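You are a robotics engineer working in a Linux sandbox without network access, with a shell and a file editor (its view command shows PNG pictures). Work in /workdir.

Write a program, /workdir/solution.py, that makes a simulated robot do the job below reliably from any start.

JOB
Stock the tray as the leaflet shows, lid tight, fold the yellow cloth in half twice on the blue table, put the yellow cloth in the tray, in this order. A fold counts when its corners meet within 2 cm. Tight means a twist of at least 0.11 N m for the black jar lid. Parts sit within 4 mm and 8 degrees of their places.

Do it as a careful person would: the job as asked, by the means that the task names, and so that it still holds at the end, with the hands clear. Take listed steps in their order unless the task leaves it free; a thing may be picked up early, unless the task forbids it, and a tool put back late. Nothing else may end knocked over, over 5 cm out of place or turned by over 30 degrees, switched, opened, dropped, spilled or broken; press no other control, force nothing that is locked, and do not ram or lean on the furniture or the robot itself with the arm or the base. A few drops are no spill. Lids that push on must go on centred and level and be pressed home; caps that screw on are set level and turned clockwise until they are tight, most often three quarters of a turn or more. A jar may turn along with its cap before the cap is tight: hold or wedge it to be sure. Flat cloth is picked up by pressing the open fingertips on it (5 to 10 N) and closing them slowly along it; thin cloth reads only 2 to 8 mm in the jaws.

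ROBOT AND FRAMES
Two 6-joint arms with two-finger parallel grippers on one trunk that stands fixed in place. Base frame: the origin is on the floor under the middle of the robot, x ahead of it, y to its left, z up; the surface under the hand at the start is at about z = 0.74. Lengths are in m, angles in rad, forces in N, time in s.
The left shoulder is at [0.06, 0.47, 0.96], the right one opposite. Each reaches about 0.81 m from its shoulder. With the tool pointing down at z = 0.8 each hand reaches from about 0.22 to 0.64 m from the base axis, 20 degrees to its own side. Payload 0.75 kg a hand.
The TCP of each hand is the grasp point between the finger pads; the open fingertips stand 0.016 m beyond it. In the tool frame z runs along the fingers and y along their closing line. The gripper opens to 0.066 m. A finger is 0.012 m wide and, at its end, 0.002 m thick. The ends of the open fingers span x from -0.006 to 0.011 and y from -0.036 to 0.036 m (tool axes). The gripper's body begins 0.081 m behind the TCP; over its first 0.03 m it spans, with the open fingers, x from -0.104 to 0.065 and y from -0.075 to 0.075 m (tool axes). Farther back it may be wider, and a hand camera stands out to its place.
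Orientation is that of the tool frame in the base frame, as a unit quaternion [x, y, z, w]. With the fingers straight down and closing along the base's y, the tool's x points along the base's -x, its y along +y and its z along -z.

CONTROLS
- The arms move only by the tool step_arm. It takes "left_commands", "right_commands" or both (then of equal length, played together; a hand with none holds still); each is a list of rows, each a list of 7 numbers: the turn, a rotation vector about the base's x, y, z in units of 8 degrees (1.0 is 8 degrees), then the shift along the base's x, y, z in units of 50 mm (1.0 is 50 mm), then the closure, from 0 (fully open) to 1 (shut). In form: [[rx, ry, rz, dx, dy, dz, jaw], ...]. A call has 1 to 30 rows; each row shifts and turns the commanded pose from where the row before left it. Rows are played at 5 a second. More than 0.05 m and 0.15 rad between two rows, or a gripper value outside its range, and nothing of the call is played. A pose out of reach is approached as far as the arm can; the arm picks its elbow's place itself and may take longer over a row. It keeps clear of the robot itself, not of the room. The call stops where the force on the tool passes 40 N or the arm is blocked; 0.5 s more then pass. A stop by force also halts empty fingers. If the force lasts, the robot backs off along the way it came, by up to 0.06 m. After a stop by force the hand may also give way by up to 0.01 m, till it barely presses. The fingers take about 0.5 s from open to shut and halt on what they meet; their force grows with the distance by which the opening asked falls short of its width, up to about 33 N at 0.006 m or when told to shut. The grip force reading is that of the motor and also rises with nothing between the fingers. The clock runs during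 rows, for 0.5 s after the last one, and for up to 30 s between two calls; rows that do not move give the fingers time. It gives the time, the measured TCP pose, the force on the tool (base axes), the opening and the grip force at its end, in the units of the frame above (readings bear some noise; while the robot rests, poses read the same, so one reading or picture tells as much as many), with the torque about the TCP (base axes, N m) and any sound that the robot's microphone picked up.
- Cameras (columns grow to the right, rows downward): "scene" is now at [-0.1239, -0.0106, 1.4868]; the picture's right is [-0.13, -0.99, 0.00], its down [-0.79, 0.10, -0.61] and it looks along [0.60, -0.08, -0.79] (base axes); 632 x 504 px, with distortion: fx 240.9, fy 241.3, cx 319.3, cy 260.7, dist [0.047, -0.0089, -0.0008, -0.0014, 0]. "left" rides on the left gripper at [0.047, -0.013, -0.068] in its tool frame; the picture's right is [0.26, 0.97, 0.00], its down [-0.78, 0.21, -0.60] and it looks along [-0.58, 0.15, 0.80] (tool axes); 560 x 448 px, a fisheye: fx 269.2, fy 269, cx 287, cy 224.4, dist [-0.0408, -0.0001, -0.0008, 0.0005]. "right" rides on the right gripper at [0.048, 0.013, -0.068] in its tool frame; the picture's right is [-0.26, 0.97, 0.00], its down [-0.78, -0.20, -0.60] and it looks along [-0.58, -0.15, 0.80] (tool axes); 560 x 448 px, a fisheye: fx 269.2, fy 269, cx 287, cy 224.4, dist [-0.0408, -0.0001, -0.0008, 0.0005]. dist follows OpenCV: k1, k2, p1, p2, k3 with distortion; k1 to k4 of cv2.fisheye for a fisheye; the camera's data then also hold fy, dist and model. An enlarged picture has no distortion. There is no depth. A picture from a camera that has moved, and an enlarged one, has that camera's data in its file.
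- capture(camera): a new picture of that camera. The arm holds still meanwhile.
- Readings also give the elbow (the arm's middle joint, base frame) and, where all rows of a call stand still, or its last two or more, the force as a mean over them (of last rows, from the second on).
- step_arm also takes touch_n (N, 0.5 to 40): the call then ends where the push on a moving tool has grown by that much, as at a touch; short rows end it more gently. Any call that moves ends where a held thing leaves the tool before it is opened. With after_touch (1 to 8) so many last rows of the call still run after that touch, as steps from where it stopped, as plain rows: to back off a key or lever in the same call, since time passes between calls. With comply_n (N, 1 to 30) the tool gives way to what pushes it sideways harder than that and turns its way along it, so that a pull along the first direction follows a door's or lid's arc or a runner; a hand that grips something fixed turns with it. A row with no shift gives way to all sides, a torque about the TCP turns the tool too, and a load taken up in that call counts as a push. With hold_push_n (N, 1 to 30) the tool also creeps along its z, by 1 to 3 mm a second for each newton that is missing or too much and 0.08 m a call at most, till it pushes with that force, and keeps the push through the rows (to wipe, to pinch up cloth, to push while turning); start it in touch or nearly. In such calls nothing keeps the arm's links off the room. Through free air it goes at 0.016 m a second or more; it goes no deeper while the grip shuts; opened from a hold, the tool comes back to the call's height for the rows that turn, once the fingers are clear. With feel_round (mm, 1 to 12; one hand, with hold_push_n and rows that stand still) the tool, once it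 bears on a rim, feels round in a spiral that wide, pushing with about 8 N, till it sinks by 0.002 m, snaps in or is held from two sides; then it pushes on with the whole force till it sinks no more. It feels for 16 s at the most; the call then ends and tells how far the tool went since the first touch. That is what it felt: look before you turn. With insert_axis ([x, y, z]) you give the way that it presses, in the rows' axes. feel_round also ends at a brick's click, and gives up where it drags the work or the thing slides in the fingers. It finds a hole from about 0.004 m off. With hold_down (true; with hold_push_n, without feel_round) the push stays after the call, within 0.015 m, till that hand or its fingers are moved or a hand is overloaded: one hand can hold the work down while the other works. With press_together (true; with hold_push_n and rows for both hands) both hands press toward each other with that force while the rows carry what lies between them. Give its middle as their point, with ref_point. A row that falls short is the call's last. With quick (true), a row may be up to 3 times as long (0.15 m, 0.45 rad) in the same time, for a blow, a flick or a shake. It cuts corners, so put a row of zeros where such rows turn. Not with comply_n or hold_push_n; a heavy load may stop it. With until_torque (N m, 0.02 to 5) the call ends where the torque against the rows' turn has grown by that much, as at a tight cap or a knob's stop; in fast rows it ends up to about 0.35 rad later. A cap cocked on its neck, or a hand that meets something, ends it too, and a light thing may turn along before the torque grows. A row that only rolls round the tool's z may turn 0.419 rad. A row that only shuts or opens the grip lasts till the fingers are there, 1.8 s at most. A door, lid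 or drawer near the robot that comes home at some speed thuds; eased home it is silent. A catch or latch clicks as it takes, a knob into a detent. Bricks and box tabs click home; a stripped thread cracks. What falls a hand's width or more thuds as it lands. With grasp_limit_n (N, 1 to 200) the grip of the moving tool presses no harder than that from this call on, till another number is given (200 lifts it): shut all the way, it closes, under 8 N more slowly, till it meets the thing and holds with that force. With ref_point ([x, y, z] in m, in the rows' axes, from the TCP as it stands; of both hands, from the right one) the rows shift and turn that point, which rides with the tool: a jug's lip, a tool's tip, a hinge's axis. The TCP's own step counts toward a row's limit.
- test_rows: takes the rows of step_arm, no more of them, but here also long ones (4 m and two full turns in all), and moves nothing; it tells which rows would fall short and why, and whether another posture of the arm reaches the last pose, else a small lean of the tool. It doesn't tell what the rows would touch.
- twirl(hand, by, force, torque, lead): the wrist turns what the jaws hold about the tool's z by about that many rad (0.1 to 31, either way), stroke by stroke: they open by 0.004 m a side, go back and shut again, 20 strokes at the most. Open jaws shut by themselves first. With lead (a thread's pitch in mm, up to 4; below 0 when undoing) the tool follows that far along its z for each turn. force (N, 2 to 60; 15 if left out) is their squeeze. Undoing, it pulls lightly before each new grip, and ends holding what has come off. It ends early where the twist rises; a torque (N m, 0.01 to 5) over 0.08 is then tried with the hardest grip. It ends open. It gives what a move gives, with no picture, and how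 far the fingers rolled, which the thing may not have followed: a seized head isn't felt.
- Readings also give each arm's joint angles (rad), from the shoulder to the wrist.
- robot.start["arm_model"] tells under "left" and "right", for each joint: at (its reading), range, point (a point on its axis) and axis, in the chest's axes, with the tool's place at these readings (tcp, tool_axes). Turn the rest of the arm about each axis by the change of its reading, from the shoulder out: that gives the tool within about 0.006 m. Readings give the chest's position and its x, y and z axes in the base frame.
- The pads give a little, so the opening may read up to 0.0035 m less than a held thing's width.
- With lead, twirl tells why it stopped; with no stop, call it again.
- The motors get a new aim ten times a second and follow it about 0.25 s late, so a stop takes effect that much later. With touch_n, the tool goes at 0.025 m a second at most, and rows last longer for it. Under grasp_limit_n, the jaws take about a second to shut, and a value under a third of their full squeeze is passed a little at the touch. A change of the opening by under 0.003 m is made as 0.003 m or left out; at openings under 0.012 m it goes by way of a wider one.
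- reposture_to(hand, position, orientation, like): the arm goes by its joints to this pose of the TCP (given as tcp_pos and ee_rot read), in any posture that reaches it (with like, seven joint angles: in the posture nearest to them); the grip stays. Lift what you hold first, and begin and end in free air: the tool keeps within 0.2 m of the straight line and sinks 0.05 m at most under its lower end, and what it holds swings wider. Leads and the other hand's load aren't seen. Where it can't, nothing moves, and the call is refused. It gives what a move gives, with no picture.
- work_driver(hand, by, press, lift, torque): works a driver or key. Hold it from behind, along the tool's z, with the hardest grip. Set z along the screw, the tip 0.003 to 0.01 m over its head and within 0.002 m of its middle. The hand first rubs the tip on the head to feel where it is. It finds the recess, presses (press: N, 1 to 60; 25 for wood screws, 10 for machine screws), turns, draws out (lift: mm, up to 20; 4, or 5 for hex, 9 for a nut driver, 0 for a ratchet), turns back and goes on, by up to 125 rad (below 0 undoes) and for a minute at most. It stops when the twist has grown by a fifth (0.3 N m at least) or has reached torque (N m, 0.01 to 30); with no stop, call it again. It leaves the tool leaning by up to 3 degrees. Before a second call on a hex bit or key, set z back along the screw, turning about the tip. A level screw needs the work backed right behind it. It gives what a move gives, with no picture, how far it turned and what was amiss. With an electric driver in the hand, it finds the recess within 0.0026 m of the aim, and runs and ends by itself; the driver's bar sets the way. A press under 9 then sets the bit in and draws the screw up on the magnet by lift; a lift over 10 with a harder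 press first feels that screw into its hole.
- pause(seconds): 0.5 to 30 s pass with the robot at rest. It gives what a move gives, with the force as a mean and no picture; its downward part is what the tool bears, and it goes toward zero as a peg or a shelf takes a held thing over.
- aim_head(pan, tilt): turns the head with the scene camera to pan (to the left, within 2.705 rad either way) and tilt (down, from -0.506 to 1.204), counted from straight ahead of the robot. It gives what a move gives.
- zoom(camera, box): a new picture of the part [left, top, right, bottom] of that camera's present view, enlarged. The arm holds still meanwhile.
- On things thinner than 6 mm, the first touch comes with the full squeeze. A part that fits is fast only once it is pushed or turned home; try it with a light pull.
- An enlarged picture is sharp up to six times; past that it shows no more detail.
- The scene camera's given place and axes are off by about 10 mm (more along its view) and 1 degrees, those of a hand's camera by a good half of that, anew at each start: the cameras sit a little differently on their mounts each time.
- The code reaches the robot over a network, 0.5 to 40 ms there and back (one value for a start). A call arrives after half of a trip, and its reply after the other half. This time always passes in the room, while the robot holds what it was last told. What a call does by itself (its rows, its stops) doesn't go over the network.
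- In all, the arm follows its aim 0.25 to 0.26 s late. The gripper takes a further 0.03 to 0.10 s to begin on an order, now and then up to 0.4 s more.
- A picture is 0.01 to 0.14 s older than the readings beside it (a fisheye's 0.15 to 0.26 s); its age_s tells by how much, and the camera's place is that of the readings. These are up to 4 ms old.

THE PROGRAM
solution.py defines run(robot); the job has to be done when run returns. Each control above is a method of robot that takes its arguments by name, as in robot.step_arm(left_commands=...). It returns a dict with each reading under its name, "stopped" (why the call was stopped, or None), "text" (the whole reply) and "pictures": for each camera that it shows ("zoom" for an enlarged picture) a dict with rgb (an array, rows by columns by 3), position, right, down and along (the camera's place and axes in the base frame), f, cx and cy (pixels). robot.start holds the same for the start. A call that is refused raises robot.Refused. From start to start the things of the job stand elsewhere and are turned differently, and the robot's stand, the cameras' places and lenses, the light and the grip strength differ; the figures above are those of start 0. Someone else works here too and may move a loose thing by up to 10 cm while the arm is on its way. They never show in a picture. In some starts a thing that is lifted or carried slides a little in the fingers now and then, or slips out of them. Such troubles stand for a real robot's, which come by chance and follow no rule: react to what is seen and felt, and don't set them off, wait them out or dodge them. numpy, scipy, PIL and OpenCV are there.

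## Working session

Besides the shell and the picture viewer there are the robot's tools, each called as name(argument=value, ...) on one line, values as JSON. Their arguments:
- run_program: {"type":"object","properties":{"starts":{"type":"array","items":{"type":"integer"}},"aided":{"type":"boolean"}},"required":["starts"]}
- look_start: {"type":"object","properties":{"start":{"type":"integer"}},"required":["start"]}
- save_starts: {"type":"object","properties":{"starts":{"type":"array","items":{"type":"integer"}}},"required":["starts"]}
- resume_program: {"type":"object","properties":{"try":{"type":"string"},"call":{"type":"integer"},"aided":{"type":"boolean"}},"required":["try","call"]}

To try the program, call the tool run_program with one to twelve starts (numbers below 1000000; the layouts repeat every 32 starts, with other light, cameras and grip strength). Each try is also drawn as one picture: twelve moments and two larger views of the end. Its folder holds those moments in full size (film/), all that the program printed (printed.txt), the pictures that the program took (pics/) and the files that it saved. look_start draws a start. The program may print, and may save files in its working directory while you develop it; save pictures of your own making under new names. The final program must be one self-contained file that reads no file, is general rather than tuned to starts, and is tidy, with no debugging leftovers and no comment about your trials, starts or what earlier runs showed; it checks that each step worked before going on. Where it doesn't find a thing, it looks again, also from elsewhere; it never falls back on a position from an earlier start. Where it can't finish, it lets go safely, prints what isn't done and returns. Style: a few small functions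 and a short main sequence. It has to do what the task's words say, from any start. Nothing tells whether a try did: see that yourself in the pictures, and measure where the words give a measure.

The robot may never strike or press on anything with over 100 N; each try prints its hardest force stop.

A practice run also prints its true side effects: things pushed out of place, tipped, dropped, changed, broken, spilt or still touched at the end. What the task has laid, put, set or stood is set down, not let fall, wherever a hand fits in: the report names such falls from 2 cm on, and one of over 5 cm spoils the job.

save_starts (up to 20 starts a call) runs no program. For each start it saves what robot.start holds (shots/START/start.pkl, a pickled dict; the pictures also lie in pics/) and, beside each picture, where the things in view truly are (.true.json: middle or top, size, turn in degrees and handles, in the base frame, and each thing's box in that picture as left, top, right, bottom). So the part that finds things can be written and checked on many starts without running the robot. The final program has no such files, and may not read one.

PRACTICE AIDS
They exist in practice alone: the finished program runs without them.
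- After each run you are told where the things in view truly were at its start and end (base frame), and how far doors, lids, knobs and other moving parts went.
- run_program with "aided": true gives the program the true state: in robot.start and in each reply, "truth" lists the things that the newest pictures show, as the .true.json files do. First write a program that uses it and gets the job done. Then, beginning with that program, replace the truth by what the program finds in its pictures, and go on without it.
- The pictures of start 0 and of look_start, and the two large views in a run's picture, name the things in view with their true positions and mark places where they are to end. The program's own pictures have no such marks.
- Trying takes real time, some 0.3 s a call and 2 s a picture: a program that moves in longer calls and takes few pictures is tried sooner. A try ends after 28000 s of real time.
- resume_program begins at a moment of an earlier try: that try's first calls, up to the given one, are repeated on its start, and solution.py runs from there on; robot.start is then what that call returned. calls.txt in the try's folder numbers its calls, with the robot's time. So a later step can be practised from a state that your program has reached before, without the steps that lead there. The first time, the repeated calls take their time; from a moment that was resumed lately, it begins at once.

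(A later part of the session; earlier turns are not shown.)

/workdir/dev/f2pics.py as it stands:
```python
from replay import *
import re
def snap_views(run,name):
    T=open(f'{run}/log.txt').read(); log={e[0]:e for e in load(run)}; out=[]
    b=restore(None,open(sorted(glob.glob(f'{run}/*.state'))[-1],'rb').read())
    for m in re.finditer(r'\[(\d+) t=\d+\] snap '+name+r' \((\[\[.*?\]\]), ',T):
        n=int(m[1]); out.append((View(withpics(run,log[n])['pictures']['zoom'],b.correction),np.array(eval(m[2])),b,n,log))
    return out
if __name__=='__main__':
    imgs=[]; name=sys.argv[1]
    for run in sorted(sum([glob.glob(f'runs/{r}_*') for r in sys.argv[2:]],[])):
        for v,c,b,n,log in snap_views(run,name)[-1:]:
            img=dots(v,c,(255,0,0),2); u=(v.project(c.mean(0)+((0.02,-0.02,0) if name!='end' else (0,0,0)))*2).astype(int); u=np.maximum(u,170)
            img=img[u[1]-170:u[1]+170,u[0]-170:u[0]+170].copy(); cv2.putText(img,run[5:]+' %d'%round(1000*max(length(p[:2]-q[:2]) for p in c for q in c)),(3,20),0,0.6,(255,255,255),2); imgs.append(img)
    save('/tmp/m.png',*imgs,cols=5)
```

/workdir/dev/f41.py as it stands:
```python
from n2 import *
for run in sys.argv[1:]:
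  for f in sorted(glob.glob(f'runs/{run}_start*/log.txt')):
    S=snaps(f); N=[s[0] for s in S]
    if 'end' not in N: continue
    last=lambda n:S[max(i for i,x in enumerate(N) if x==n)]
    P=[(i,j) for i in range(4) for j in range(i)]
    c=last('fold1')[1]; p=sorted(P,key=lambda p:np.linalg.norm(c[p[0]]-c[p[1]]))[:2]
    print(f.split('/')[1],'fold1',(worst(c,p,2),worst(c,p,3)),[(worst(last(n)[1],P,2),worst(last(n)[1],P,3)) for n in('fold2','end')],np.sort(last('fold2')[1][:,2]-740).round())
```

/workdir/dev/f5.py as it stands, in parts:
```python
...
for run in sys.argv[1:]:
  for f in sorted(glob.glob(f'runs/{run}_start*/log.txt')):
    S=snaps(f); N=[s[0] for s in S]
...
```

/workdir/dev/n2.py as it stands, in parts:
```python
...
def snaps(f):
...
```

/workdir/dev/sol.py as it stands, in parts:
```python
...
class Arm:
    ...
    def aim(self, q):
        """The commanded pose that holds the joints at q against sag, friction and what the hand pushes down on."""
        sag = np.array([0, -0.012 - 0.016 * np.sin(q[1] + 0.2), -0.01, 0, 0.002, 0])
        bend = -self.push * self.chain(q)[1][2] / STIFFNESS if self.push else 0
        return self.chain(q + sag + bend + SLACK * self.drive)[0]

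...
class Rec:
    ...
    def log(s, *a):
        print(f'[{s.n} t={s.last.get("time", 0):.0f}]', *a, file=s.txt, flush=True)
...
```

run_program(starts=[163,171,172,175,176,177,178,180,181,184,185,186], aided=true)

```text
start 163: the program ran to its end; ended at 835 s after 637 calls; force stops 0; side effects: none; picture: runs/043_start163/film.png
truly, at the start (base frame, m): white tester jar middle [0.498, 0.133, 0.766], turned 73.0 degrees; tester spray middle [0.442, 0.022, 0.779], turned -59.0 degrees; orange roll-on middle [0.492, -0.109, 0.775], turned 145.0 degrees; massage stick middle [0.376, -0.092, 0.749], turned -107.0 degrees; black jar lid middle [0.315, 0.026, 0.747], turned -125.0 degrees; yellow cloth middle [0.529, 0.352, 0.758], its own corners [[0.484, 0.29, 0.741], [0.429, 0.433, 0.753], [0.563, 0.338, 0.778], [0.616, 0.258, 0.743]], 29% lying open; blue table top [0.546, 0.018, 0.74], turned 90.0 degrees; tray top [0.416, -0.282, 0.746], turned -90.0 degrees; wooden tray middle [0.45, -0.282, 0.755], turned -90.0 degrees; tray leaflet middle [0.739, -0.124, 0.873], turned -89.0 degrees; red coupling middle [0.516, 0.572, 0.748], turned 90.0 degrees
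truly, at the end (base frame, m): white tester jar middle [0.57, -0.202, 0.776], turned 30.0 degrees; tester spray middle [0.571, -0.271, 0.789], turned -90.0 degrees; orange roll-on middle [0.57, -0.325, 0.785], turned 160.0 degrees; massage stick middle [0.57, -0.373, 0.794], turned -15.0 degrees; black jar lid middle [0.57, -0.202, 0.799], turned 21.0 degrees; yellow cloth middle [0.416, -0.281, 0.75], its own corners [[0.485, -0.202, 0.753], [0.49, -0.205, 0.752], [0.494, -0.209, 0.747], [0.481, -0.203, 0.756]], 25% lying open; blue table top [0.546, 0.018, 0.74], turned 90.0 degrees; tray top [0.416, -0.281, 0.746], turned -90.0 degrees; spray carton middle [0.346, -0.56, 0.756], turned -6.0 degrees; soap middle [0.461, -0.56, 0.75], turned -6.0 degrees; wooden tray middle [0.45, -0.281, 0.755], turned -90.0 degrees; red coupling middle [0.516, 0.572, 0.748], turned 90.0 degrees; gift box inner wall middle [0.446, -0.673, 0.741], turned to -0.0 degrees (shut 90.0, open 0.0); balm tin middle [0.551, -0.565, 0.749], turned -90.0 degrees; blue coupling middle [0.461, 0.672, 0.748], turned 90.0 degrees; gift box right front ear middle [0.325, -0.726, 0.741], turned to -0.0 degrees (shut 90.0, open 0.0)
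truly, parts that move: gift box inner wall turns from 90 (shut) to 0 (open) degrees: -0 at the start, -0 to -0 on the way, -0 at the end; gift box right front ear turns from 90 (shut) to 0 (open) degrees: -0 at the start, -0 to -0 on the way, -0 at the end; gift box wall top turns from 90 (shut) to 0 (open) degrees: -0 at the start, -0 to -0 on the way, -0 at the end; gift box front wall turns from 90 (shut) to 0 (open) degrees: -0 at the start, -0 to -0 on the way, -0 at the end; gift box left front ear turns from 90 (shut) to 0 (open) degrees: -0 at the start, -0 to -0 on the way, -0 at the end
The job is done.

start 171: the program ran to its end; ended at 771 s after 593 calls; force stops 0; side effects: none; picture: runs/043_start171/film.png
truly, at the start (base frame, m): white tester jar middle [0.469, 0.085, 0.766], turned -35.0 degrees; tester spray middle [0.563, 0.013, 0.779], turned 95.0 degrees; orange roll-on middle [0.508, -0.128, 0.775], turned -154.0 degrees; massage stick middle [0.363, -0.04, 0.749], turned -94.0 degrees; black jar lid middle [0.382, 0.143, 0.747], turned -176.0 degrees; yellow cloth middle [0.57, 0.308, 0.757], its own corners [[0.504, 0.264, 0.741], [0.556, 0.415, 0.744], [0.585, 0.276, 0.767], [0.592, 0.162, 0.743]], 29% lying open; blue table top [0.546, 0.018, 0.74], turned 90.0 degrees; tray top [0.416, -0.282, 0.746], turned -90.0 degrees; wooden tray middle [0.45, -0.282, 0.755], turned -90.0 degrees
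truly, at the end (base frame, m): white tester jar middle [0.561, -0.205, 0.776], turned 103.0 degrees; tester spray middle [0.564, -0.274, 0.789], turned 106.0 degrees; orange roll-on middle [0.563, -0.327, 0.785], turned -155.0 degrees; massage stick middle [0.563, -0.376, 0.794], turned -15.0 degrees; black jar lid middle [0.561, -0.205, 0.799], turned -172.0 degrees; yellow cloth middle [0.405, -0.287, 0.751], its own corners [[0.466, -0.204, 0.752], [0.472, -0.209, 0.753], [0.483, -0.216, 0.755], [0.479, -0.21, 0.753]], 25% lying open; blue table top [0.546, 0.018, 0.74], turned 90.0 degrees; tray top [0.409, -0.286, 0.746], turned -89.0 degrees; spray carton middle [0.346, -0.56, 0.756], turned -6.0 degrees; soap middle [0.461, -0.56, 0.75], turned -6.0 degrees; wooden tray middle [0.443, -0.286, 0.755], turned -89.0 degrees; red coupling middle [0.516, 0.572, 0.748], turned 90.0 degrees; balm tin middle [0.551, -0.565, 0.749], turned -90.0 degrees; gift box inner wall middle [0.446, -0.673, 0.741], turned to -0.0 degrees (shut 90.0, open 0.0); blue coupling middle [0.461, 0.672, 0.748], turned 90.0 degrees; gift box right front ear middle [0.325, -0.726, 0.741], turned to -0.0 degrees (shut 90.0, open 0.0)
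truly, parts that move: gift box inner wall turns from 90 (shut) to 0 (open) degrees: -0 at the start, -0 to -0 on the way, -0 at the end; gift box right front ear turns from 90 (shut) to 0 (open) degrees: -0 at the start, -0 to -0 on the way, -0 at the end; gift box wall top turns from 90 (shut) to 0 (open) degrees: -0 at the start, -0 to -0 on the way, -0 at the end; gift box front wall turns from 90 (shut) to 0 (open) degrees: -0 at the start, -0 to -0 on the way, -0 at the end; gift box left front ear turns from 90 (shut) to 0 (open) degrees: -0 at the start, -0 to -0 on the way, -0 at the end
The job is done.

start 172: the program ran to its end; ended at 966 s after 768 calls; force stops 0; side effects: none; picture: runs/043_start172/film.png
truly, at the start (base frame, m): white tester jar middle [0.387, 0.266, 0.766], turned 139.0 degrees; tester spray middle [0.573, 0.106, 0.779], turned -86.0 degrees; orange roll-on middle [0.315, 0.107, 0.775], turned -156.0 degrees; massage stick middle [0.479, -0.024, 0.749], turned -113.0 degrees; black jar lid middle [0.463, 0.118, 0.747], turned -25.0 degrees; yellow cloth middle [0.474, 0.326, 0.759], its own corners [[0.442, 0.251, 0.741], [0.391, 0.398, 0.742], [0.521, 0.323, 0.774], [0.528, 0.203, 0.743]], 29% lying open; blue table top [0.546, 0.018, 0.74], turned 90.0 degrees; tray top [0.416, -0.282, 0.746], turned -90.0 degrees; wooden tray middle [0.45, -0.282, 0.755], turned -90.0 degrees; tray leaflet middle [0.721, -0.185, 0.873], turned -89.0 degrees
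truly, at the end (base frame, m): white tester jar middle [0.562, -0.205, 0.776], turned 25.0 degrees; tester spray middle [0.564, -0.274, 0.789], turned -161.0 degrees; orange roll-on middle [0.564, -0.327, 0.785], turned -160.0 degrees; massage stick middle [0.563, -0.376, 0.794], turned -44.0 degrees; black jar lid middle [0.562, -0.205, 0.799], turned -83.0 degrees; yellow cloth middle [0.408, -0.294, 0.752], its own corners [[0.484, -0.206, 0.748], [0.47, -0.244, 0.778], [0.478, -0.232, 0.757], [0.477, -0.222, 0.759]], 25% lying open; blue table top [0.546, 0.018, 0.74], turned 90.0 degrees; tray top [0.409, -0.285, 0.746], turned -89.0 degrees; spray carton middle [0.346, -0.56, 0.756], turned -6.0 degrees; soap middle [0.461, -0.56, 0.75], turned -6.0 degrees; wooden tray middle [0.443, -0.285, 0.755], turned -89.0 degrees; red coupling middle [0.516, 0.572, 0.748], turned 90.0 degrees; balm tin middle [0.551, -0.565, 0.749], turned -90.0 degrees; gift box inner wall middle [0.446, -0.673, 0.741], turned to -0.0 degrees (shut 90.0, open 0.0); blue coupling middle [0.461, 0.672, 0.748], turned 90.0 degrees; gift box right front ear middle [0.325, -0.726, 0.741], turned to -0.0 degrees (shut 90.0, open 0.0)
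truly, parts that move: gift box inner wall turns from 90 (shut) to 0 (open) degrees: -0 at the start, -0 to -0 on the way, -0 at the end; gift box right front ear turns from 90 (shut) to 0 (open) degrees: -0 at the start, -0 to -0 on the way, -0 at the end; gift box wall top turns from 90 (shut) to 0 (open) degrees: -0 at the start, -0 to -0 on the way, -0 at the end; gift box front wall turns from 90 (shut) to 0 (open) degrees: -0 at the start, -0 to -0 on the way, -0 at the end; gift box left front ear turns from 90 (shut) to 0 (open) degrees: -0 at the start, -0 to -0 on the way, -0 at the end
The job is done.

start 175: the program ran to its end; ended at 1012 s after 787 calls; force stops 1, the hardest at 40 N; side effects: none; picture: runs/043_start175/film.png
truly, at the start (base frame, m): white tester jar middle [0.372, 0.169, 0.766], turned 59.0 degrees; tester spray middle [0.615, 0.053, 0.779], turned 109.0 degrees; orange roll-on middle [0.391, 0.055, 0.775], turned -76.0 degrees; massage stick middle [0.471, -0.04, 0.749], turned -98.0 degrees; black jar lid middle [0.305, -0.01, 0.747], turned 37.0 degrees; yellow cloth middle [0.559, 0.315, 0.756], its own corners [[0.497, 0.261, 0.741], [0.506, 0.425, 0.742], [0.609, 0.279, 0.759], [0.608, 0.174, 0.741]], 30% lying open; blue table top [0.546, 0.018, 0.74], turned 90.0 degrees; tray top [0.416, -0.282, 0.746], turned -90.0 degrees; wooden tray middle [0.45, -0.282, 0.755], turned -90.0 degrees
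truly, at the end (base frame, m): white tester jar middle [0.559, -0.204, 0.776], turned 176.0 degrees; tester spray middle [0.56, -0.274, 0.789], turned 123.0 degrees; orange roll-on middle [0.561, -0.327, 0.785], turned -90.0 degrees; massage stick middle [0.562, -0.376, 0.794], turned -12.0 degrees; black jar lid middle [0.559, -0.204, 0.799], turned -22.0 degrees; yellow cloth middle [0.399, -0.279, 0.752], its own corners [[0.466, -0.215, 0.752], [0.475, -0.206, 0.762], [0.478, -0.199, 0.747], [0.455, -0.216, 0.756]], 25% lying open; blue table top [0.546, 0.018, 0.74], turned 90.0 degrees; tray top [0.407, -0.285, 0.746], turned -90.0 degrees; spray carton middle [0.346, -0.56, 0.756], turned -6.0 degrees; soap middle [0.461, -0.56, 0.75], turned -6.0 degrees; wooden tray middle [0.441, -0.285, 0.755], turned -90.0 degrees; red coupling middle [0.516, 0.572, 0.748], turned 90.0 degrees; balm tin middle [0.551, -0.565, 0.749], turned -90.0 degrees; gift box inner wall middle [0.446, -0.673, 0.741], turned to -0.0 degrees (shut 90.0, open 0.0); blue coupling middle [0.461, 0.672, 0.748], turned 90.0 degrees; gift box right front ear middle [0.325, -0.726, 0.741], turned to -0.0 degrees (shut 90.0, open 0.0)
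truly, parts that move: gift box inner wall turns from 90 (shut) to 0 (open) degrees: -0 at the start, -0 to -0 on the way, -0 at the end; gift box right front ear turns from 90 (shut) to 0 (open) degrees: -0 at the start, -0 to -0 on the way, -0 at the end; gift box wall top turns from 90 (shut) to 0 (open) degrees: -0 at the start, -0 to -0 on the way, -0 at the end; gift box front wall turns from 90 (shut) to 0 (open) degrees: -0 at the start, -0 to -0 on the way, -0 at the end; gift box left front ear turns from 90 (shut) to 0 (open) degrees: -0 at the start, -0 to -0 on the way, -0 at the end
The job is done.

start 176: the program ran to its end; ended at 716 s after 565 calls; force stops 0; side effects: none; picture: runs/043_start176/film.png
truly, at the start (base frame, m): white tester jar middle [0.555, -0.018, 0.766], turned -40.0 degrees; tester spray middle [0.482, -0.07, 0.779], turned -114.0 degrees; orange roll-on middle [0.466, 0.108, 0.775], turned -169.0 degrees; massage stick middle [0.361, -0.092, 0.749], turned -118.0 degrees; black jar lid middle [0.437, 0.038, 0.747], turned -38.0 degrees; yellow cloth middle [0.528, 0.27, 0.756], its own corners [[0.458, 0.225, 0.743], [0.499, 0.365, 0.742], [0.58, 0.241, 0.757], [0.546, 0.135, 0.745]], 29% lying open; blue table top [0.546, 0.018, 0.74], turned 90.0 degrees; tray top [0.416, -0.282, 0.746], turned -90.0 degrees; wooden tray middle [0.45, -0.282, 0.755], turned -90.0 degrees
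truly, at the end (base frame, m): white tester jar middle [0.567, -0.204, 0.776], turned 134.0 degrees; tester spray middle [0.567, -0.273, 0.789], turned -144.0 degrees; orange roll-on middle [0.569, -0.325, 0.785], turned -170.0 degrees; massage stick middle [0.567, -0.375, 0.794], turned -15.0 degrees; black jar lid middle [0.567, -0.204, 0.799], turned -68.0 degrees; yellow cloth middle [0.398, -0.281, 0.753], its own corners [[0.487, -0.217, 0.747], [0.481, -0.21, 0.751], [0.389, -0.241, 0.749], [0.466, -0.2, 0.747]], 26% lying open; blue table top [0.546, 0.018, 0.74], turned 90.0 degrees; tray top [0.414, -0.284, 0.746], turned -90.0 degrees; spray carton middle [0.346, -0.56, 0.756], turned -6.0 degrees; soap middle [0.461, -0.56, 0.75], turned -6.0 degrees; wooden tray middle [0.448, -0.283, 0.755], turned -90.0 degrees; red coupling middle [0.516, 0.572, 0.748], turned 90.0 degrees; gift box inner wall middle [0.446, -0.673, 0.741], turned to -0.0 degrees (shut 90.0, open 0.0); balm tin middle [0.551, -0.565, 0.749], turned -90.0 degrees; blue coupling middle [0.461, 0.672, 0.748], turned 90.0 degrees; gift box right front ear middle [0.325, -0.726, 0.741], turned to -0.0 degrees (shut 90.0, open 0.0)
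truly, parts that move: gift box inner wall turns from 90 (shut) to 0 (open) degrees: -0 at the start, -0 to -0 on the way, -0 at the end; gift box right front ear turns from 90 (shut) to 0 (open) degrees: -0 at the start, -0 to -0 on the way, -0 at the end; gift box wall top turns from 90 (shut) to 0 (open) degrees: -0 at the start, -0 to -0 on the way, -0 at the end; gift box front wall turns from 90 (shut) to 0 (open) degrees: -0 at the start, -0 to -0 on the way, -0 at the end; gift box left front ear turns from 90 (shut) to 0 (open) degrees: -0 at the start, -0 to -0 on the way, -0 at the end
The job is done.

start 177: the program ran to its end; ended at 827 s after 622 calls; force stops 1, the hardest at 40 N; side effects: none; picture: runs/043_start177/film.png
truly, at the start (base frame, m): white tester jar middle [0.355, -0.017, 0.766], turned -62.0 degrees; tester spray middle [0.395, 0.083, 0.779], turned 4.0 degrees; orange roll-on middle [0.525, -0.053, 0.775], turned 78.0 degrees; massage stick middle [0.408, -0.086, 0.749], turned -76.0 degrees; black jar lid middle [0.523, 0.029, 0.747], turned 117.0 degrees; yellow cloth middle [0.566, 0.311, 0.759], its own corners [[0.493, 0.277, 0.742], [0.515, 0.412, 0.742], [0.612, 0.283, 0.766], [0.571, 0.196, 0.741]], 28% lying open; blue table top [0.546, 0.018, 0.74], turned 90.0 degrees; tray top [0.416, -0.282, 0.746], turned -90.0 degrees; wooden tray middle [0.45, -0.282, 0.755], turned -90.0 degrees
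truly, at the end (base frame, m): white tester jar middle [0.567, -0.204, 0.776], turned 74.0 degrees; tester spray middle [0.569, -0.273, 0.789], turned -41.0 degrees; orange roll-on middle [0.568, -0.326, 0.785], turned 78.0 degrees; massage stick middle [0.568, -0.374, 0.794], turned -15.0 degrees; black jar lid middle [0.567, -0.204, 0.799], turned 96.0 degrees; yellow cloth middle [0.413, -0.287, 0.751], its own corners [[0.495, -0.22, 0.756], [0.47, -0.225, 0.76], [0.48, -0.208, 0.754], [0.486, -0.209, 0.748]], 26% lying open; blue table top [0.546, 0.018, 0.74], turned 90.0 degrees; tray top [0.414, -0.283, 0.746], turned -90.0 degrees; spray carton middle [0.346, -0.56, 0.756], turned -6.0 degrees; soap middle [0.461, -0.56, 0.75], turned -6.0 degrees; wooden tray middle [0.448, -0.283, 0.755], turned -90.0 degrees; red coupling middle [0.516, 0.572, 0.748], turned 90.0 degrees; balm tin middle [0.551, -0.565, 0.749], turned -90.0 degrees; gift box inner wall middle [0.446, -0.673, 0.741], turned to -0.0 degrees (shut 90.0, open 0.0); gift box right front ear middle [0.325, -0.726, 0.741], turned to -0.0 degrees (shut 90.0, open 0.0); blue coupling middle [0.461, 0.672, 0.748], turned 90.0 degrees
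truly, parts that move: gift box inner wall turns from 90 (shut) to 0 (open) degrees: -0 at the start, -0 to -0 on the way, -0 at the end; gift box right front ear turns from 90 (shut) to 0 (open) degrees: -0 at the start, -0 to -0 on the way, -0 at the end; gift box wall top turns from 90 (shut) to 0 (open) degrees: -0 at the start, -0 to -0 on the way, -0 at the end; gift box front wall turns from 90 (shut) to 0 (open) degrees: -0 at the start, -0 to -0 on the way, -0 at the end; gift box left front ear turns from 90 (shut) to 0 (open) degrees: -0 at the start, -0 to -0 on the way, -0 at the end
The job is done.

start 178: the program ran to its end; ended at 743 s after 598 calls; force stops 0; side effects: none; picture: runs/043_start178/film.png
truly, at the start (base frame, m): white tester jar middle [0.57, 0.025, 0.766], turned -174.0 degrees; tester spray middle [0.495, -0.16, 0.779], turned -116.0 degrees; orange roll-on middle [0.379, -0.088, 0.775], turned 86.0 degrees; massage stick middle [0.412, -0.151, 0.749], turned -123.0 degrees; black jar lid middle [0.521, -0.062, 0.747], turned -28.0 degrees; yellow cloth middle [0.515, 0.242, 0.757], its own corners [[0.45, 0.182, 0.741], [0.457, 0.339, 0.743], [0.566, 0.23, 0.756], [0.565, 0.132, 0.741]], 29% lying open; blue table top [0.546, -0.032, 0.74], turned 90.0 degrees; tray top [0.416, -0.332, 0.746], turned -90.0 degrees; wooden tray middle [0.45, -0.332, 0.755], turned -90.0 degrees; tray leaflet middle [0.74, -0.267, 0.873], turned -90.0 degrees
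truly, at the end (base frame, m): white tester jar middle [0.566, -0.255, 0.776], turned -10.0 degrees; tester spray middle [0.566, -0.324, 0.789], turned -131.0 degrees; orange roll-on middle [0.566, -0.376, 0.785], turned 86.0 degrees; massage stick middle [0.566, -0.425, 0.794], turned -15.0 degrees; black jar lid middle [0.566, -0.255, 0.799], turned -46.0 degrees; yellow cloth middle [0.406, -0.328, 0.75], its own corners [[0.467, -0.244, 0.766], [0.476, -0.248, 0.76], [0.48, -0.248, 0.751], [0.469, -0.25, 0.765]], 26% lying open; blue table top [0.546, -0.032, 0.74], turned 90.0 degrees; tray top [0.412, -0.335, 0.746], turned -90.0 degrees; spray carton middle [0.346, -0.61, 0.756], turned -6.0 degrees; wooden tray middle [0.446, -0.334, 0.755], turned -90.0 degrees; soap middle [0.461, -0.61, 0.75], turned -6.0 degrees; red coupling middle [0.516, 0.522, 0.748], turned 90.0 degrees; blue coupling middle [0.461, 0.622, 0.748], turned 90.0 degrees; balm tin middle [0.551, -0.615, 0.749], turned -90.0 degrees; gift box inner wall middle [0.446, -0.723, 0.741], turned to -0.0 degrees (shut 90.0, open 0.0)
truly, parts that move: gift box inner wall turns from 90 (shut) to 0 (open) degrees: -0 at the start, -0 to -0 on the way, -0 at the end; gift box wall top turns from 90 (shut) to 0 (open) degrees: -0 at the start, -0 to -0 on the way, -0 at the end; gift box left front ear turns from 90 (shut) to 0 (open) degrees: -0 at the start, -0 to -0 on the way, -0 at the end
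The job is done.

start 180: the program ran to its end; ended at 802 s after 647 calls; force stops 0; side effects: none; picture: runs/043_start180/film.png
truly, at the start (base frame, m): white tester jar middle [0.48, 0.061, 0.766], turned -20.0 degrees; tester spray middle [0.389, 0.111, 0.779], turned -164.0 degrees; orange roll-on middle [0.375, -0.005, 0.775], turned 151.0 degrees; massage stick middle [0.503, -0.119, 0.749], turned -104.0 degrees; black jar lid middle [0.546, -0.047, 0.747], turned -119.0 degrees; yellow cloth middle [0.527, 0.377, 0.758], its own corners [[0.468, 0.322, 0.741], [0.461, 0.465, 0.742], [0.565, 0.34, 0.77], [0.551, 0.245, 0.741]], 28% lying open; blue table top [0.546, 0.018, 0.74], turned 90.0 degrees; tray top [0.416, -0.282, 0.746], turned -90.0 degrees; wooden tray middle [0.45, -0.282, 0.755], turned -90.0 degrees
truly, at the end (base frame, m): white tester jar middle [0.572, -0.202, 0.776], turned -34.0 degrees; tester spray middle [0.572, -0.271, 0.789], turned -149.0 degrees; orange roll-on middle [0.572, -0.324, 0.785], turned 146.0 degrees; massage stick middle [0.572, -0.373, 0.794], turned -14.0 degrees; black jar lid middle [0.572, -0.202, 0.799], turned 25.0 degrees; yellow cloth middle [0.411, -0.279, 0.75], its own corners [[0.461, -0.217, 0.759], [0.461, -0.227, 0.75], [0.467, -0.182, 0.747], [0.48, -0.192, 0.747]], 27% lying open; blue table top [0.546, 0.018, 0.74], turned 90.0 degrees; tray top [0.418, -0.282, 0.746], turned -90.0 degrees; spray carton middle [0.346, -0.56, 0.756], turned -6.0 degrees; soap middle [0.461, -0.56, 0.75], turned -6.0 degrees; wooden tray middle [0.452, -0.282, 0.755], turned -90.0 degrees; red coupling middle [0.516, 0.572, 0.748], turned 90.0 degrees; gift box inner wall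 middle [0.446, -0.673, 0.741], turned to -0.0 degrees (shut 90.0, open 0.0); balm tin middle [0.551, -0.565, 0.749], turned -90.0 degrees; gift box right front ear middle [0.325, -0.726, 0.741], turned to -0.0 degrees (shut 90.0, open 0.0); blue coupling middle [0.461, 0.672, 0.748], turned 90.0 degrees
truly, parts that move: gift box inner wall turns from 90 (shut) to 0 (open) degrees: -0 at the start, -0 to -0 on the way, -0 at the end; gift box right front ear turns from 90 (shut) to 0 (open) degrees: -0 at the start, -0 to -0 on the way, -0 at the end; gift box wall top turns from 90 (shut) to 0 (open) degrees: -0 at the start, -0 to -0 on the way, -0 at the end; gift box front wall turns from 90 (shut) to 0 (open) degrees: -0 at the start, -0 to -0 on the way, -0 at the end; gift box left front ear turns from 90 (shut) to 0 (open) degrees: -0 at the start, -0 to -0 on the way, -0 at the end
The job is done.

start 181: the program ran to its end; ended at 1102 s after 812 calls; force stops 2, the hardest at 40 N; side effects: none; picture: runs/043_start181/film.png
truly, at the start (base frame, m): white tester jar middle [0.324, 0.017, 0.766], turned -77.0 degrees; tester spray middle [0.468, 0.039, 0.779], turned -94.0 degrees; orange roll-on middle [0.587, -0.061, 0.775], turned 72.0 degrees; massage stick middle [0.371, -0.096, 0.749], turned -57.0 degrees; black jar lid middle [0.523, -0.05, 0.747], turned -160.0 degrees; yellow cloth middle [0.551, 0.333, 0.758], its own corners [[0.486, 0.287, 0.742], [0.496, 0.43, 0.743], [0.584, 0.319, 0.774], [0.608, 0.209, 0.743]], 28% lying open; blue table top [0.546, 0.018, 0.74], turned 90.0 degrees; tray top [0.416, -0.282, 0.746], turned -90.0 degrees; wooden tray middle [0.45, -0.282, 0.755], turned -90.0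 degrees
truly, at the end (base frame, m): white tester jar middle [0.572, -0.201, 0.776], turned 75.0 degrees; tester spray middle [0.572, -0.271, 0.789], turned -123.0 degrees; orange roll-on middle [0.573, -0.323, 0.785], turned 103.0 degrees; massage stick middle [0.572, -0.372, 0.794], turned -128.0 degrees; black jar lid middle [0.572, -0.201, 0.799], turned 179.0 degrees; yellow cloth middle [0.413, -0.279, 0.751], its own corners [[0.479, -0.201, 0.766], [0.489, -0.207, 0.758], [0.492, -0.207, 0.747], [0.47, -0.209, 0.758]], 25% lying open; blue table top [0.546, 0.018, 0.74], turned 90.0 degrees; tray top [0.418, -0.28, 0.746], turned -90.0 degrees; spray carton middle [0.346, -0.56, 0.756], turned -6.0 degrees; soap middle [0.461, -0.56, 0.75], turned -6.0 degrees; wooden tray middle [0.452, -0.28, 0.755], turned -90.0 degrees; red coupling middle [0.516, 0.572, 0.748], turned 90.0 degrees; gift box inner wall middle [0.446, -0.673, 0.741], turned to -0.0 degrees (shut 90.0, open 0.0); balm tin middle [0.551, -0.565, 0.749], turned -90.0 degrees; gift box right front ear middle [0.325, -0.726, 0.741], turned to -0.0 degrees (shut 90.0, open 0.0); blue coupling middle [0.461, 0.672, 0.748], turned 90.0 degrees
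truly, parts that move: gift box inner wall turns from 90 (shut) to 0 (open) degrees: -0 at the start, -0 to -0 on the way, -0 at the end; gift box right front ear turns from 90 (shut) to 0 (open) degrees: -0 at the start, -0 to -0 on the way, -0 at the end; gift box wall top turns from 90 (shut) to 0 (open) degrees: -0 at the start, -0 to -0 on the way, -0 at the end; gift box front wall turns from 90 (shut) to 0 (open) degrees: -0 at the start, -0 to -0 on the way, -0 at the end; gift box left front ear turns from 90 (shut) to 0 (open) degrees: -0 at the start, -0 to -0 on the way, -0 at the end
The job is done.

start 184: the program ran to its end; ended at 1046 s after 782 calls; force stops 0; side effects: none; picture: runs/043_start184/film.png
truly, at the start (base frame, m): white tester jar middle [0.509, 0.019, 0.766], turned 63.0 degrees; tester spray middle [0.539, -0.108, 0.779], turned -29.0 degrees; orange roll-on middle [0.451, 0.102, 0.775], turned -17.0 degrees; massage stick middle [0.399, -0.024, 0.749], turned -90.0 degrees; black jar lid middle [0.307, -0.066, 0.747], turned -142.0 degrees; yellow cloth middle [0.486, 0.333, 0.758], its own corners [[0.444, 0.266, 0.741], [0.4, 0.409, 0.742], [0.545, 0.304, 0.762], [0.564, 0.209, 0.741]], 29% lying open; tray top [0.416, -0.282, 0.746], turned -90.0 degrees; wooden tray middle [0.45, -0.282, 0.755], turned -90.0 degrees; tray leaflet middle [0.728, -0.168, 0.873], turned -87.0 degrees; spray carton middle [0.346, -0.56, 0.756], turned -6.0 degrees
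truly, at the end (base frame, m): white tester jar middle [0.561, -0.202, 0.776], turned 100.0 degrees; tester spray middle [0.564, -0.273, 0.789], turned -59.0 degrees; orange roll-on middle [0.564, -0.325, 0.785], turned -17.0 degrees; massage stick middle [0.564, -0.374, 0.794], turned -15.0 degrees; black jar lid middle [0.561, -0.202, 0.799], turned 0.0 degrees; yellow cloth middle [0.445, 0.037, 0.754], its own corners [[0.421, 0.098, 0.741], [0.508, 0.161, 0.752], [0.339, -0.024, 0.743], [0.396, -0.028, 0.754]], 32% lying open; blue table top [0.546, 0.018, 0.74], turned 90.0 degrees; tray top [0.41, -0.284, 0.746], turned -89.0 degrees; spray carton middle [0.346, -0.56, 0.756], turned -6.0 degrees; soap middle [0.461, -0.56, 0.75], turned -6.0 degrees; wooden tray middle [0.444, -0.284, 0.755], turned -89.0 degrees; red coupling middle [0.516, 0.572, 0.748], turned 90.0 degrees; gift box inner wall middle [0.446, -0.673, 0.741], turned to -0.0 degrees (shut 90.0, open 0.0); balm tin middle [0.551, -0.565, 0.749], turned -90.0 degrees; gift box right front ear middle [0.326, -0.726, 0.741], turned to -0.0 degrees (shut 90.0, open 0.0); blue coupling middle [0.461, 0.672, 0.748], turned 90.0 degrees
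truly, parts that move: gift box inner wall turns from 90 (shut) to 0 (open) degrees: -0 at the start, -0 to -0 on the way, -0 at the end; gift box right front ear turns from 90 (shut) to 0 (open) degrees: -0 at the start, -0 to -0 on the way, -0 at the end; gift box wall top turns from 90 (shut) to 0 (open) degrees: -0 at the start, -0 to -0 on the way, -0 at the end; gift box left front ear turns from 90 (shut) to 0 (open) degrees: -0 at the start, -0 to -0 on the way, -0 at the end
Stopped: practice time is up. Not done: fold the cloth and put it in the tray

start 185: the program ran to its end; ended at 804 s after 615 calls; force stops 1, the hardest at 40 N; side effects: none; picture: runs/043_start185/film.png
truly, at the start (base frame, m): white tester jar middle [0.379, 0.008, 0.766], turned -20.0 degrees; tester spray middle [0.297, 0.156, 0.779], turned -161.0 degrees; orange roll-on middle [0.578, 0.002, 0.775], turned 154.0 degrees; massage stick middle [0.471, -0.075, 0.749], turned -58.0 degrees; black jar lid middle [0.379, 0.158, 0.747], turned 163.0 degrees; yellow cloth middle [0.604, 0.329, 0.757], its own corners [[0.521, 0.295, 0.743], [0.561, 0.43, 0.743], [0.644, 0.297, 0.77], [0.586, 0.219, 0.741]], 29% lying open; blue table top [0.546, 0.018, 0.74], turned 90.0 degrees; tray top [0.416, -0.282, 0.746], turned -90.0 degrees; wooden tray middle [0.45, -0.282, 0.755], turned -90.0 degrees
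truly, at the end (base frame, m): white tester jar middle [0.57, -0.199, 0.776], turned 116.0 degrees; tester spray middle [0.571, -0.27, 0.789], turned 103.0 degrees; orange roll-on middle [0.571, -0.324, 0.785], turned 168.0 degrees; massage stick middle [0.573, -0.372, 0.794], turned -15.0 degrees; black jar lid middle [0.57, -0.199, 0.799], turned 110.0 degrees; yellow cloth middle [0.416, -0.282, 0.751], its own corners [[0.497, -0.215, 0.749], [0.497, -0.217, 0.747], [0.488, -0.203, 0.763], [0.488, -0.202, 0.753]], 26% lying open; blue table top [0.546, 0.018, 0.74], turned 90.0 degrees; tray top [0.417, -0.282, 0.746], turned -89.0 degrees; spray carton middle [0.346, -0.56, 0.756], turned -6.0 degrees; soap middle [0.461, -0.56, 0.75], turned -6.0 degrees; wooden tray middle [0.451, -0.282, 0.755], turned -89.0 degrees; red coupling middle [0.516, 0.572, 0.748], turned 90.0 degrees; gift box inner wall middle [0.446, -0.673, 0.741], turned to -0.0 degrees (shut 90.0, open 0.0); balm tin middle [0.551, -0.565, 0.749], turned -90.0 degrees; gift box right front ear middle [0.325, -0.726, 0.741], turned to -0.0 degrees (shut 90.0, open 0.0); blue coupling middle [0.461, 0.672, 0.748], turned 90.0 degrees
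truly, parts that move: gift box inner wall turns from 90 (shut) to 0 (open) degrees: -0 at the start, -0 to -0 on the way, -0 at the end; gift box right front ear turns from 90 (shut) to 0 (open) degrees: -0 at the start, -0 to -0 on the way, -0 at the end; gift box wall top turns from 90 (shut) to 0 (open) degrees: -0 at the start, -0 to -0 on the way, -0 at the end; gift box front wall turns from 90 (shut) to 0 (open) degrees: -0 at the start, -0 to -0 on the way, -0 at the end; gift box left front ear turns from 90 (shut) to 0 (open) degrees: -0 at the start, -0 to -0 on the way, -0 at the end
The job is done.

start 186: the program ran to its end; ended at 839 s after 671 calls; force stops 1, the hardest at 40 N; side effects: none; picture: runs/043_start186/film.png
truly, at the start (base frame, m): white tester jar middle [0.468, 0.084, 0.766], turned -102.0 degrees; tester spray middle [0.435, 0.211, 0.779], turned -68.0 degrees; orange roll-on middle [0.413, 0.01, 0.775], turned -100.0 degrees; massage stick middle [0.365, -0.05, 0.749], turned -69.0 degrees; black jar lid middle [0.521, -0.109, 0.747], turned -24.0 degrees; yellow cloth middle [0.559, 0.321, 0.757], its own corners [[0.504, 0.26, 0.741], [0.48, 0.405, 0.742], [0.62, 0.306, 0.764], [0.615, 0.224, 0.741]], 30% lying open; blue table top [0.546, 0.018, 0.74], turned 90.0 degrees; tray top [0.416, -0.282, 0.746], turned -90.0 degrees; wooden tray middle [0.45, -0.282, 0.755], turned -90.0 degrees; tray leaflet middle [0.732, -0.131, 0.873], turned -88.0 degrees
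truly, at the end (base frame, m): white tester jar middle [0.566, -0.202, 0.776], turned -137.0 degrees; tester spray middle [0.567, -0.273, 0.789], turned -144.0 degrees; orange roll-on middle [0.567, -0.326, 0.785], turned -111.0 degrees; massage stick middle [0.566, -0.375, 0.794], turned -14.0 degrees; black jar lid middle [0.566, -0.202, 0.799], turned 111.0 degrees; yellow cloth middle [0.413, -0.283, 0.75], its own corners [[0.482, -0.204, 0.759], [0.487, -0.21, 0.755], [0.492, -0.212, 0.747], [0.484, -0.206, 0.76]], 26% lying open; blue table top [0.546, 0.018, 0.74], turned 90.0 degrees; tray top [0.413, -0.284, 0.746], turned -90.0 degrees; spray carton middle [0.346, -0.56, 0.756], turned -6.0 degrees; soap middle [0.461, -0.56, 0.75], turned -6.0 degrees; wooden tray middle [0.447, -0.284, 0.755], turned -90.0 degrees; red coupling middle [0.516, 0.572, 0.748], turned 90.0 degrees; gift box inner wall middle [0.446, -0.673, 0.741], turned to -0.0 degrees (shut 90.0, open 0.0); balm tin middle [0.551, -0.565, 0.749], turned -90.0 degrees; gift box right front ear middle [0.326, -0.726, 0.741], turned to -0.0 degrees (shut 90.0, open 0.0); blue coupling middle [0.461, 0.672, 0.748], turned 90.0 degrees
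truly, parts that move: gift box inner wall turns from 90 (shut) to 0 (open) degrees: -0 at the start, -0 to -0 on the way, -0 at the end; gift box right front ear turns from 90 (shut) to 0 (open) degrees: -0 at the start, -0 to -0 on the way, -0 at the end; gift box wall top turns from 90 (shut) to 0 (open) degrees: -0 at the start, -0 to -0 on the way, -0 at the end; gift box front wall turns from 90 (shut) to 0 (open) degrees: -0 at the start, -0 to -0 on the way, -0 at the end; gift box left front ear turns from 90 (shut) to 0 (open) degrees: -0 at the start, -0 to -0 on the way, -0 at the end
The job is done.
```

```bash
cd /workdir; python3 dev/f41.py 043; cat > dev/h43.py <<'E'
from n2 import *
import collections
v=lambda x:('%4d%4d%4d'%tuple(np.round(x)))
by=collections.defaultdict(list)
for f in sorted(glob.glob(f'runs/{sys.argv[1]}_start*/log.txt')):
    T=open(f).read(); row=[]
    for m in re.finditer(r"\] hung (\w+) \((\[\[.*?\]\]), [0-9.]+\) (.*)",T):
        c=np.array(eval(m[2]))*1000; tips={s:np.array(eval(x))*1000 for s,x in re.findall(r"\('(\w+)', array\((\[.*?\])\)",m[3])}
        W=re.findall(r"\), ([0-9.]+)\)",m[3])
        if not row: o=np.argsort(c[:,0])[:2]; o=o[np.argsort(-c[o,1])]
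        g=c[o[1]]-c[o[0]]; row.append(f'{m[1]}:{g[0]:3.0f},{g[1]:3.0f},{g[2]:3.0f}'); by[m[1]].append(np.linalg.norm(g[:2]))
        if len(row)==6: print(f.split('/')[1][9:],W,' | '.join(row)); row=[]
    if row: print(f.split('/')[1][9:],' | '.join(row))
for k,x in by.items(): print(k,np.sort(x).round(),np.median(x).round(1))
E
python3 dev/h43.py 043; grep -h "trouble" runs/043_*/log.txt | cut -c1-150
```

```text
043_start163 fold1 (21, 22) [(18, 19), (14, 17)] [1. 4. 6. 9.]
043_start171 fold1 (13, 14) [(28, 29), (21, 21)] [ 1.  7.  8. 11.]
043_start172 fold1 (23, 25) [(26, 41), (40, 50)] [ 1. 13. 14. 33.]
043_start175 fold1 (19, 19) [(23, 26), (29, 30)] [ 1.  5. 14. 15.]
043_start176 fold1 (8, 11) [(110, 110), (101, 101)] [1. 2. 3. 5.]
043_start177 fold1 (27, 31) [(34, 34), (25, 26)] [ 1.  3. 10. 13.]
043_start178 fold1 (13, 14) [(19, 25), (14, 20)] [ 5. 13. 19. 21.]
043_start180 fold1 (15, 15) [(38, 38), (45, 45)] [ 1.  1.  4. 14.]
043_start181 fold1 (20, 20) [(18, 23), (22, 25)] [ 1.  6. 12. 15.]
043_start185 fold1 (4, 5) [(33, 34), (17, 23)] [ 1.  1.  4. 11.]
043_start186 fold1 (13, 14) [(22, 24), (13, 18)] [ 1.  9. 12. 13.]
163 ['0.0022', '0.007'] low: -5, -7,  7 | deep: -4, -5,  7 | base: -3, -5,  8 | yawl: -2, -6,  7 | yawr: -4, -6,  7 | diag: -4, -6,  7
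171 ['0.0038', '0.0032'] low: -8, -1,  3 | deep: -9, -2, -1 | yawr: -9, -2, -1 | base:-11, -6, -6 | diag:-10, -5, -2 | yawl: -9, -6, -4
172 ['0.0051', '0.0037'] yawl: -2,-15, 10 | diag: -1,-10, 11 | base: -2,-12, 11 | low: -1, -9, 11 | deep:  0, -8, 12 | yawr: -1, -7, 13
175 ['0.0028', '0.0025'] base: 10, -1, 18 | yawr: 15,  7, 16 | low: 12,  0, 18 | diag: 12, -1, 18 | yawl: 11, -2, 18 | deep:  7, -6, 18
176 ['0.0023', '0.0023'] yawl:-15,-41,  0 | base:-67,-37,  0 | yawr:-19,-34,  5 | diag:-16,-36,  4 | deep:-17,-37,  4 | low:-15,-23,  4
177 ['0.0023', '0.0035'] low:-10,-10,-10 | base:-68,-15, -7 | yawr:-13,-10,-10 | diag:-11,-11, -9 | yawl:-10,-12,-10 | deep:-11,-11, -9
178 ['0.0023', '0.0034'] diag:  3, -2,  8 | yawr:  2, -4,  9 | base:  2, -4, 10 | deep:  3, -3,  9 | low:  3, -5,  9 | yawl:  4, -5,  8
180 ['0.0034', '0.0034'] yawl:-12,-20,  0 | diag:-14,-16,  0 | yawr:-16,-14,  0 | base:-15,-14,  0 | deep:-14,-14,  0 | low:-11,-14,  0
181 ['0.0024', '0.0029'] yawl:  1,-10, 11 | diag:  3, -7, 14 | base:  2, -8, 14 | low:  3, -8, 14 | deep:  3, -5, 14 | yawr:  3, -5, 15
185 ['0.0022', '0.0022'] yawl: -3, -7,  3 | low: -4, -3,  3 | yawr: -5, -4,  3 | diag: -5, -4,  4 | deep: -5, -3,  4 | base: -6, -5,  5
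186 ['0.0023', '0.0034'] deep:  2, -4, 12 | diag:  3, -4, 11 | base:  3, -4, 11 | yawr:  2, -5, 12 | yawl:  4, -5, 12 | low:  1, -9, 12
low [ 5.  6.  8.  9.  9.  9.  9. 12. 14. 18. 27.] 9.1
deep [ 4.  4.  6.  6.  6.  8.  9.  9. 16. 20. 41.] 8.0
base [ 4.  5.  6.  8.  8. 10. 12. 13. 21. 70. 77.] 10.0
yawl [ 6.  6.  6.  8. 10. 11. 11. 15. 16. 23. 44.] 10.8
yawr [ 4.  5.  6.  6.  7.  7.  9. 16. 17. 21. 39.] 7.2
diag [ 4.  5.  6.  7.  8. 10. 11. 12. 16. 21. 39.] 10.0
[505 t=586] trouble the cloth could not be carried
[506 t=586] snap trouble ([[0.211, -0.086, 0.982], [0.218, 0.193, 1.046], [0.21, 0.142, 0.809], [0.212, -0.14, 0.892]], 0.16) [286, 243, 294, 105, 286
```

```bash
cd /workdir; cat > dev/f6.py <<'E'
from n2 import *
v=lambda x:('%4d%4d%4d'%tuple(np.round(x)))
arr=lambda s:np.array([float(x) for x in s.split()])*1000
for run in sys.argv[1:]:
  print('FOLD1  base L | base R (rel goal) || moving-base L | R || held-tip L | R')
  for f in sorted(glob.glob(f'runs/{run}_start*/log.txt')):
    T=re.sub(r'.*\] aim .*\n','',open(f).read()); open('/tmp/l.txt','w').write(T); S=snaps('/tmp/l.txt'); N=[s[0] for s in S]; T=open(f).read()
    if 'fold1' not in N: continue
    last=lambda n,b=None:S[max(i for i,x in enumerate(N[:b]) if x==n)]
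    k1=max(i for i,x in enumerate(N) if x=='fold1'); lay=last('lay',k1)[1]; o=np.argsort(lay[:,0]); b=o[:2][np.argsort(-lay[o[:2],1])]; m=o[2:][np.argsort(-lay[o[2:],1])]
    g=re.findall(r'aim 1 \[(.*?)\] (\S+)',T)[-1]; goal=arr(g[0]); c=S[k1][1]; h=last('held',k1)
    tr=re.findall(r'trailing 1 (\S+ \S+ \S+ \[.*?\])',T)[-1]
    print(f.split('/')[1][9:],v(lay[b[0]]-goal),v(lay[b[1]]-goal),'mv',v((c[b]-lay[b]).mean(0)),'||',v(c[m[0]]-c[b[0]]),v(c[m[1]]-c[b[1]]),'||',v(h[1][m[0]]-h[2]['left']),v(h[1][m[1]]-h[2]['right']),'|| fin',v(c[m[0]]-h[2]['left']),v(c[m[1]]-h[2]['right']),tr)
  print('FOLD2')
  for f in sorted(glob.glob(f'runs/{run}_start*/log.txt')):
    T=re.sub(r'.*\] aim .*\n','',open(f).read()); open('/tmp/l.txt','w').write(T); S=snaps('/tmp/l.txt'); N=[s[0] for s in S]; T=open(f).read()
    if 'fold2' not in N: continue
    last=lambda n,b=None:S[max(i for i,x in enumerate(N[:b]) if x==n)]
    t=last('turned')[1]; k1=max(i for i,x in enumerate(N) if x=='fold1')
    lay=last('lay',k1)[1]; m=set(np.argsort(lay[:,0])[2:]); near=set(np.argsort(t[:,0])[:2]); A={0,1,2,3}
    o=[(m-near).pop(),(A-m-near).pop(),(near-m).pop(),(m&near).pop()]
    L=re.findall(r'trailing 2 (\S+) (\S+) (\S+) \[(.*?)\] \[(.*?)\] \[(.*?)\]',T); g=L[-1]; a=np.radians(float(g[2])+180)
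    R=np.array([[np.cos(a),-np.sin(a),0],[np.sin(a),np.cos(a),0],[0,0,1]]); aim=arr(g[5]); aim[2]=740
    X=lambda p:(p-aim)@R
    l2=X(last('lay')[1][o]); h=X(last('held')[1][o]); tip=X(last('held')[2]['left']); c=X(last('fold2')[1][o])
    e=last('end')[1][o] if 'end' in N else c; e=e-e[0]; e=np.c_[-e[:,1],e[:,0]]-(c-c[0])[:,:2]
    print(f.split('/')[1][9:],'short',L[-2][3].strip().ljust(6),g[3].strip().ljust(6),'base',v(l2[0]),v(l2[1]),'mv',v((c[:2]-l2[:2]).mean(0)),'tip',v(tip),'held',v(h[2]-tip),v(h[3]-tip),'fin-tip',v(c[2]-tip),v(c[3]-tip),'| fin',*[v(x) for x in c],'drift',e[1:].round().astype(int).tolist())
E
python3 dev/f6.py 043; python3 dev/f2pics.py fold1 043
```

```text
FOLD1  base L | base R (rel goal) || moving-base L | R || held-tip L | R
163  -16 157  -1  -15-158   0 mv   -8  -2   0 ||    7  -2   8   13  17   3 ||   -8   8   3   -2   3   0 || fin  -24   8  -1   -7   3  -5 0.316 0.004 -179 [0.003]
171   -8 159  -1  -10-152   7 mv   -4   0  -2 ||   10  -1   2   -2  13  -5 ||    0  12   2    6   1   1 || fin   -9  17  -7  -11   3 -10 0.314 0.004 178 [0.005]
172   -1 154  -1  -10-154  10 mv   -4   0  -2 ||    0  -4   9   10  21   9 ||   -1  14   5    7  11   2 || fin  -15   8  -1    4   9   7 0.317 0.008 176 [0.005]
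175  -21 166  -1  -20-149   4 mv   -6   0  -2 ||    9   0  15    1  19   0 ||  -20  21   4  -10  20   4 || fin  -25  16   7  -18  18  -7 0.317 0.004 179 [-0.001]
176  -22 158  -1    1-156  -1 mv   -2  -1   0 ||   -4  -5   1    8   0   7 ||   -1  16   1   -5 -14   6 || fin   -5  13  -8  -16 -16  -2 0.315 0.002 -176 [-0.014]
177    0 156   0  -15-157  -1 mv   -6   0   0 ||   15  -4   3   15  22  16 ||    6  12  -1    4  11   2 || fin    0   8  -5    5  10   7 0.316 0.003 177 [0.006]
178   -6 143  -1  -22-154   9 mv   -9   2  -2 ||   11   7   5    1   4  -1 ||   -2  11   0  -10  -3   8 || fin  -22  10  -4  -14  -2  -1 0.315 0.012 176 [0.006]
180  -26 154   0   10-139   3 mv   -4  -2  -2 ||    0   1   3    4 -14   2 ||  -10   7   7    0 -11  -1 || fin  -12   7  -6   -7 -12  -7 0.313 0.013 -175 [-0.017]
181   -7 149  -1  -18-157   1 mv   -5   1   0 ||    0   7  12    6  19   1 ||  -12  16   7   -2   5  -1 || fin  -19  15   2  -11   6  -6 0.314 0.012 179 [0.013]
185  -12 153   8  -10-160   4 mv   -6   0  -3 ||    4   0   2    2   4   2 ||   -3   2   9   -6  -7   5 || fin   -8   5  -2  -19  -9  -3 0.315 0.006 -178 [-0.012]
186  -12 144   0   -8-159  -1 mv  -10   3   0 ||    4   5  12    9  10   4 ||   -5   7   4    1  -8  -1 || fin  -17  13   3   -7  -8  -4 0.316 0.013 -179 [-0.001]
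FOLD2
163 short -0.01  -0.011 base   -1   0   1   -6  -6   8 mv    4   5  -2 tip    2 -31  16 held  -11  15  -8   -5  18   4 fin-tip  -14  24 -10  -12  23  -7 | fin    3   3   1   -2   0   4  -12  -6   6  -10  -7   9 drift [[1, 0], [8, 1], [7, -2]]
171 short 0.011  0.015  base   14   7  11    5   4   7 mv    4   1   0 tip   21 -32  14 held    2  21   5    0  27  11 fin-tip  -22  22 -13  -19  27  -7 | fin   19   9  11    9   5   8   -2 -10   1    2  -4   7 drift [[4, 0], [8, 2], [10, 2]]
172 short 0.032  0.027  base    8   1   1    7  -7  14 mv    9   2   0 tip   42 -30  14 held   -1  27  -1    4  23  21 fin-tip  -13  28  -1   -2  20  19 | fin   17   2   1   16  -5  14   29  -2  13   40 -10  33 drift [[17, 0], [13, -2], [15, -2]]
175 short 0.027  0.023  base   -9   8   1   -1   2  18 mv   -1   1  -2 tip   38 -30  17 held  -11  20  -4  -16  14  20 fin-tip  -30  24 -12  -35  19  -3 | fin   -9   9   1   -2   4  15    8  -6   5    3 -11  14 drift [[1, 2], [-1, 2], [5, -3]]
176 short -0.02  -0.013 base    3   2   2  -13 -19   6 mv    0   1  -2 tip   -8 -32  16 held   33 -72 -13    3  28   9 fin-tip   34 -72 -13  -16  23 -11 | fin    3   3   2  -13 -18   1   26-105   3  -24  -9   5 drift [[0, 0], [1, 9], [20, 6]]
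177 short -0.005 -0.    base   20  10  10    7   0   1 mv    4   4   0 tip    7 -30  16 held   -5  23   2    6  15  -1 fin-tip   -9  25 -13    3  13  -3 | fin   25  13  10   10   5   1   -2  -5   3   10 -17  13 drift [[5, -1], [15, 3], [20, 5]]
178 short -0.014 -0.011 base   -5   0  10   -1  -5  19 mv    7   8  -6 tip   -4 -30  14 held    1  26   0    2  26   2 fin-tip   -2  26   5   -4  25   7 | fin    5   8   5    3   3  13   -6  -5  19   -8  -6  21 drift [[3, 1], [8, -1], [15, 2]]
180 short 0.024  0.032  base    0   1   1  -11 -12   1 mv   -1  -1   0 tip   36 -30  15 held   -7   7 -11   -7   2  15 fin-tip  -11   8 -11  -26   7  -1 | fin   -1   1   1  -12 -13   1   25 -22   4   10 -24  14 drift [[1, 1], [9, 5], [14, 6]]
181 short -0.005 -0.004 base    0   2   1    4  -4  16 mv    4   5  -5 tip    7 -31  17 held  -11  24   3   -4  17  -6 fin-tip  -16  26  -2   -5  18  -5 | fin    6   4   1    5   3   6   -9  -5  15    1 -12  12 drift [[1, -2], [9, -4], [7, -5]]
185 short -0.01  -0.006 base    8   1   1    2  -3   6 mv   12   6  -1 tip    8 -32  22 held  -15  16  -5   -4  25   8 fin-tip  -18  29 -21  -19  31 -11 | fin   21   6   1   13   4   4  -10  -3   1  -11  -1  11 drift [[5, 2], [15, 0], [18, -2]]
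186 short -0.01  -0.002 base    3   0   1    3  -8  13 mv    2   4  -2 tip    1 -30  16 held   -8  23   4   -7  31  -1 fin-tip  -12  23  -4   -9  28  -3 | fin    8   4   1    3  -3   9  -11  -7  12   -8  -2  13 drift [[2, 2], [11, 1], [9, -2]]
```

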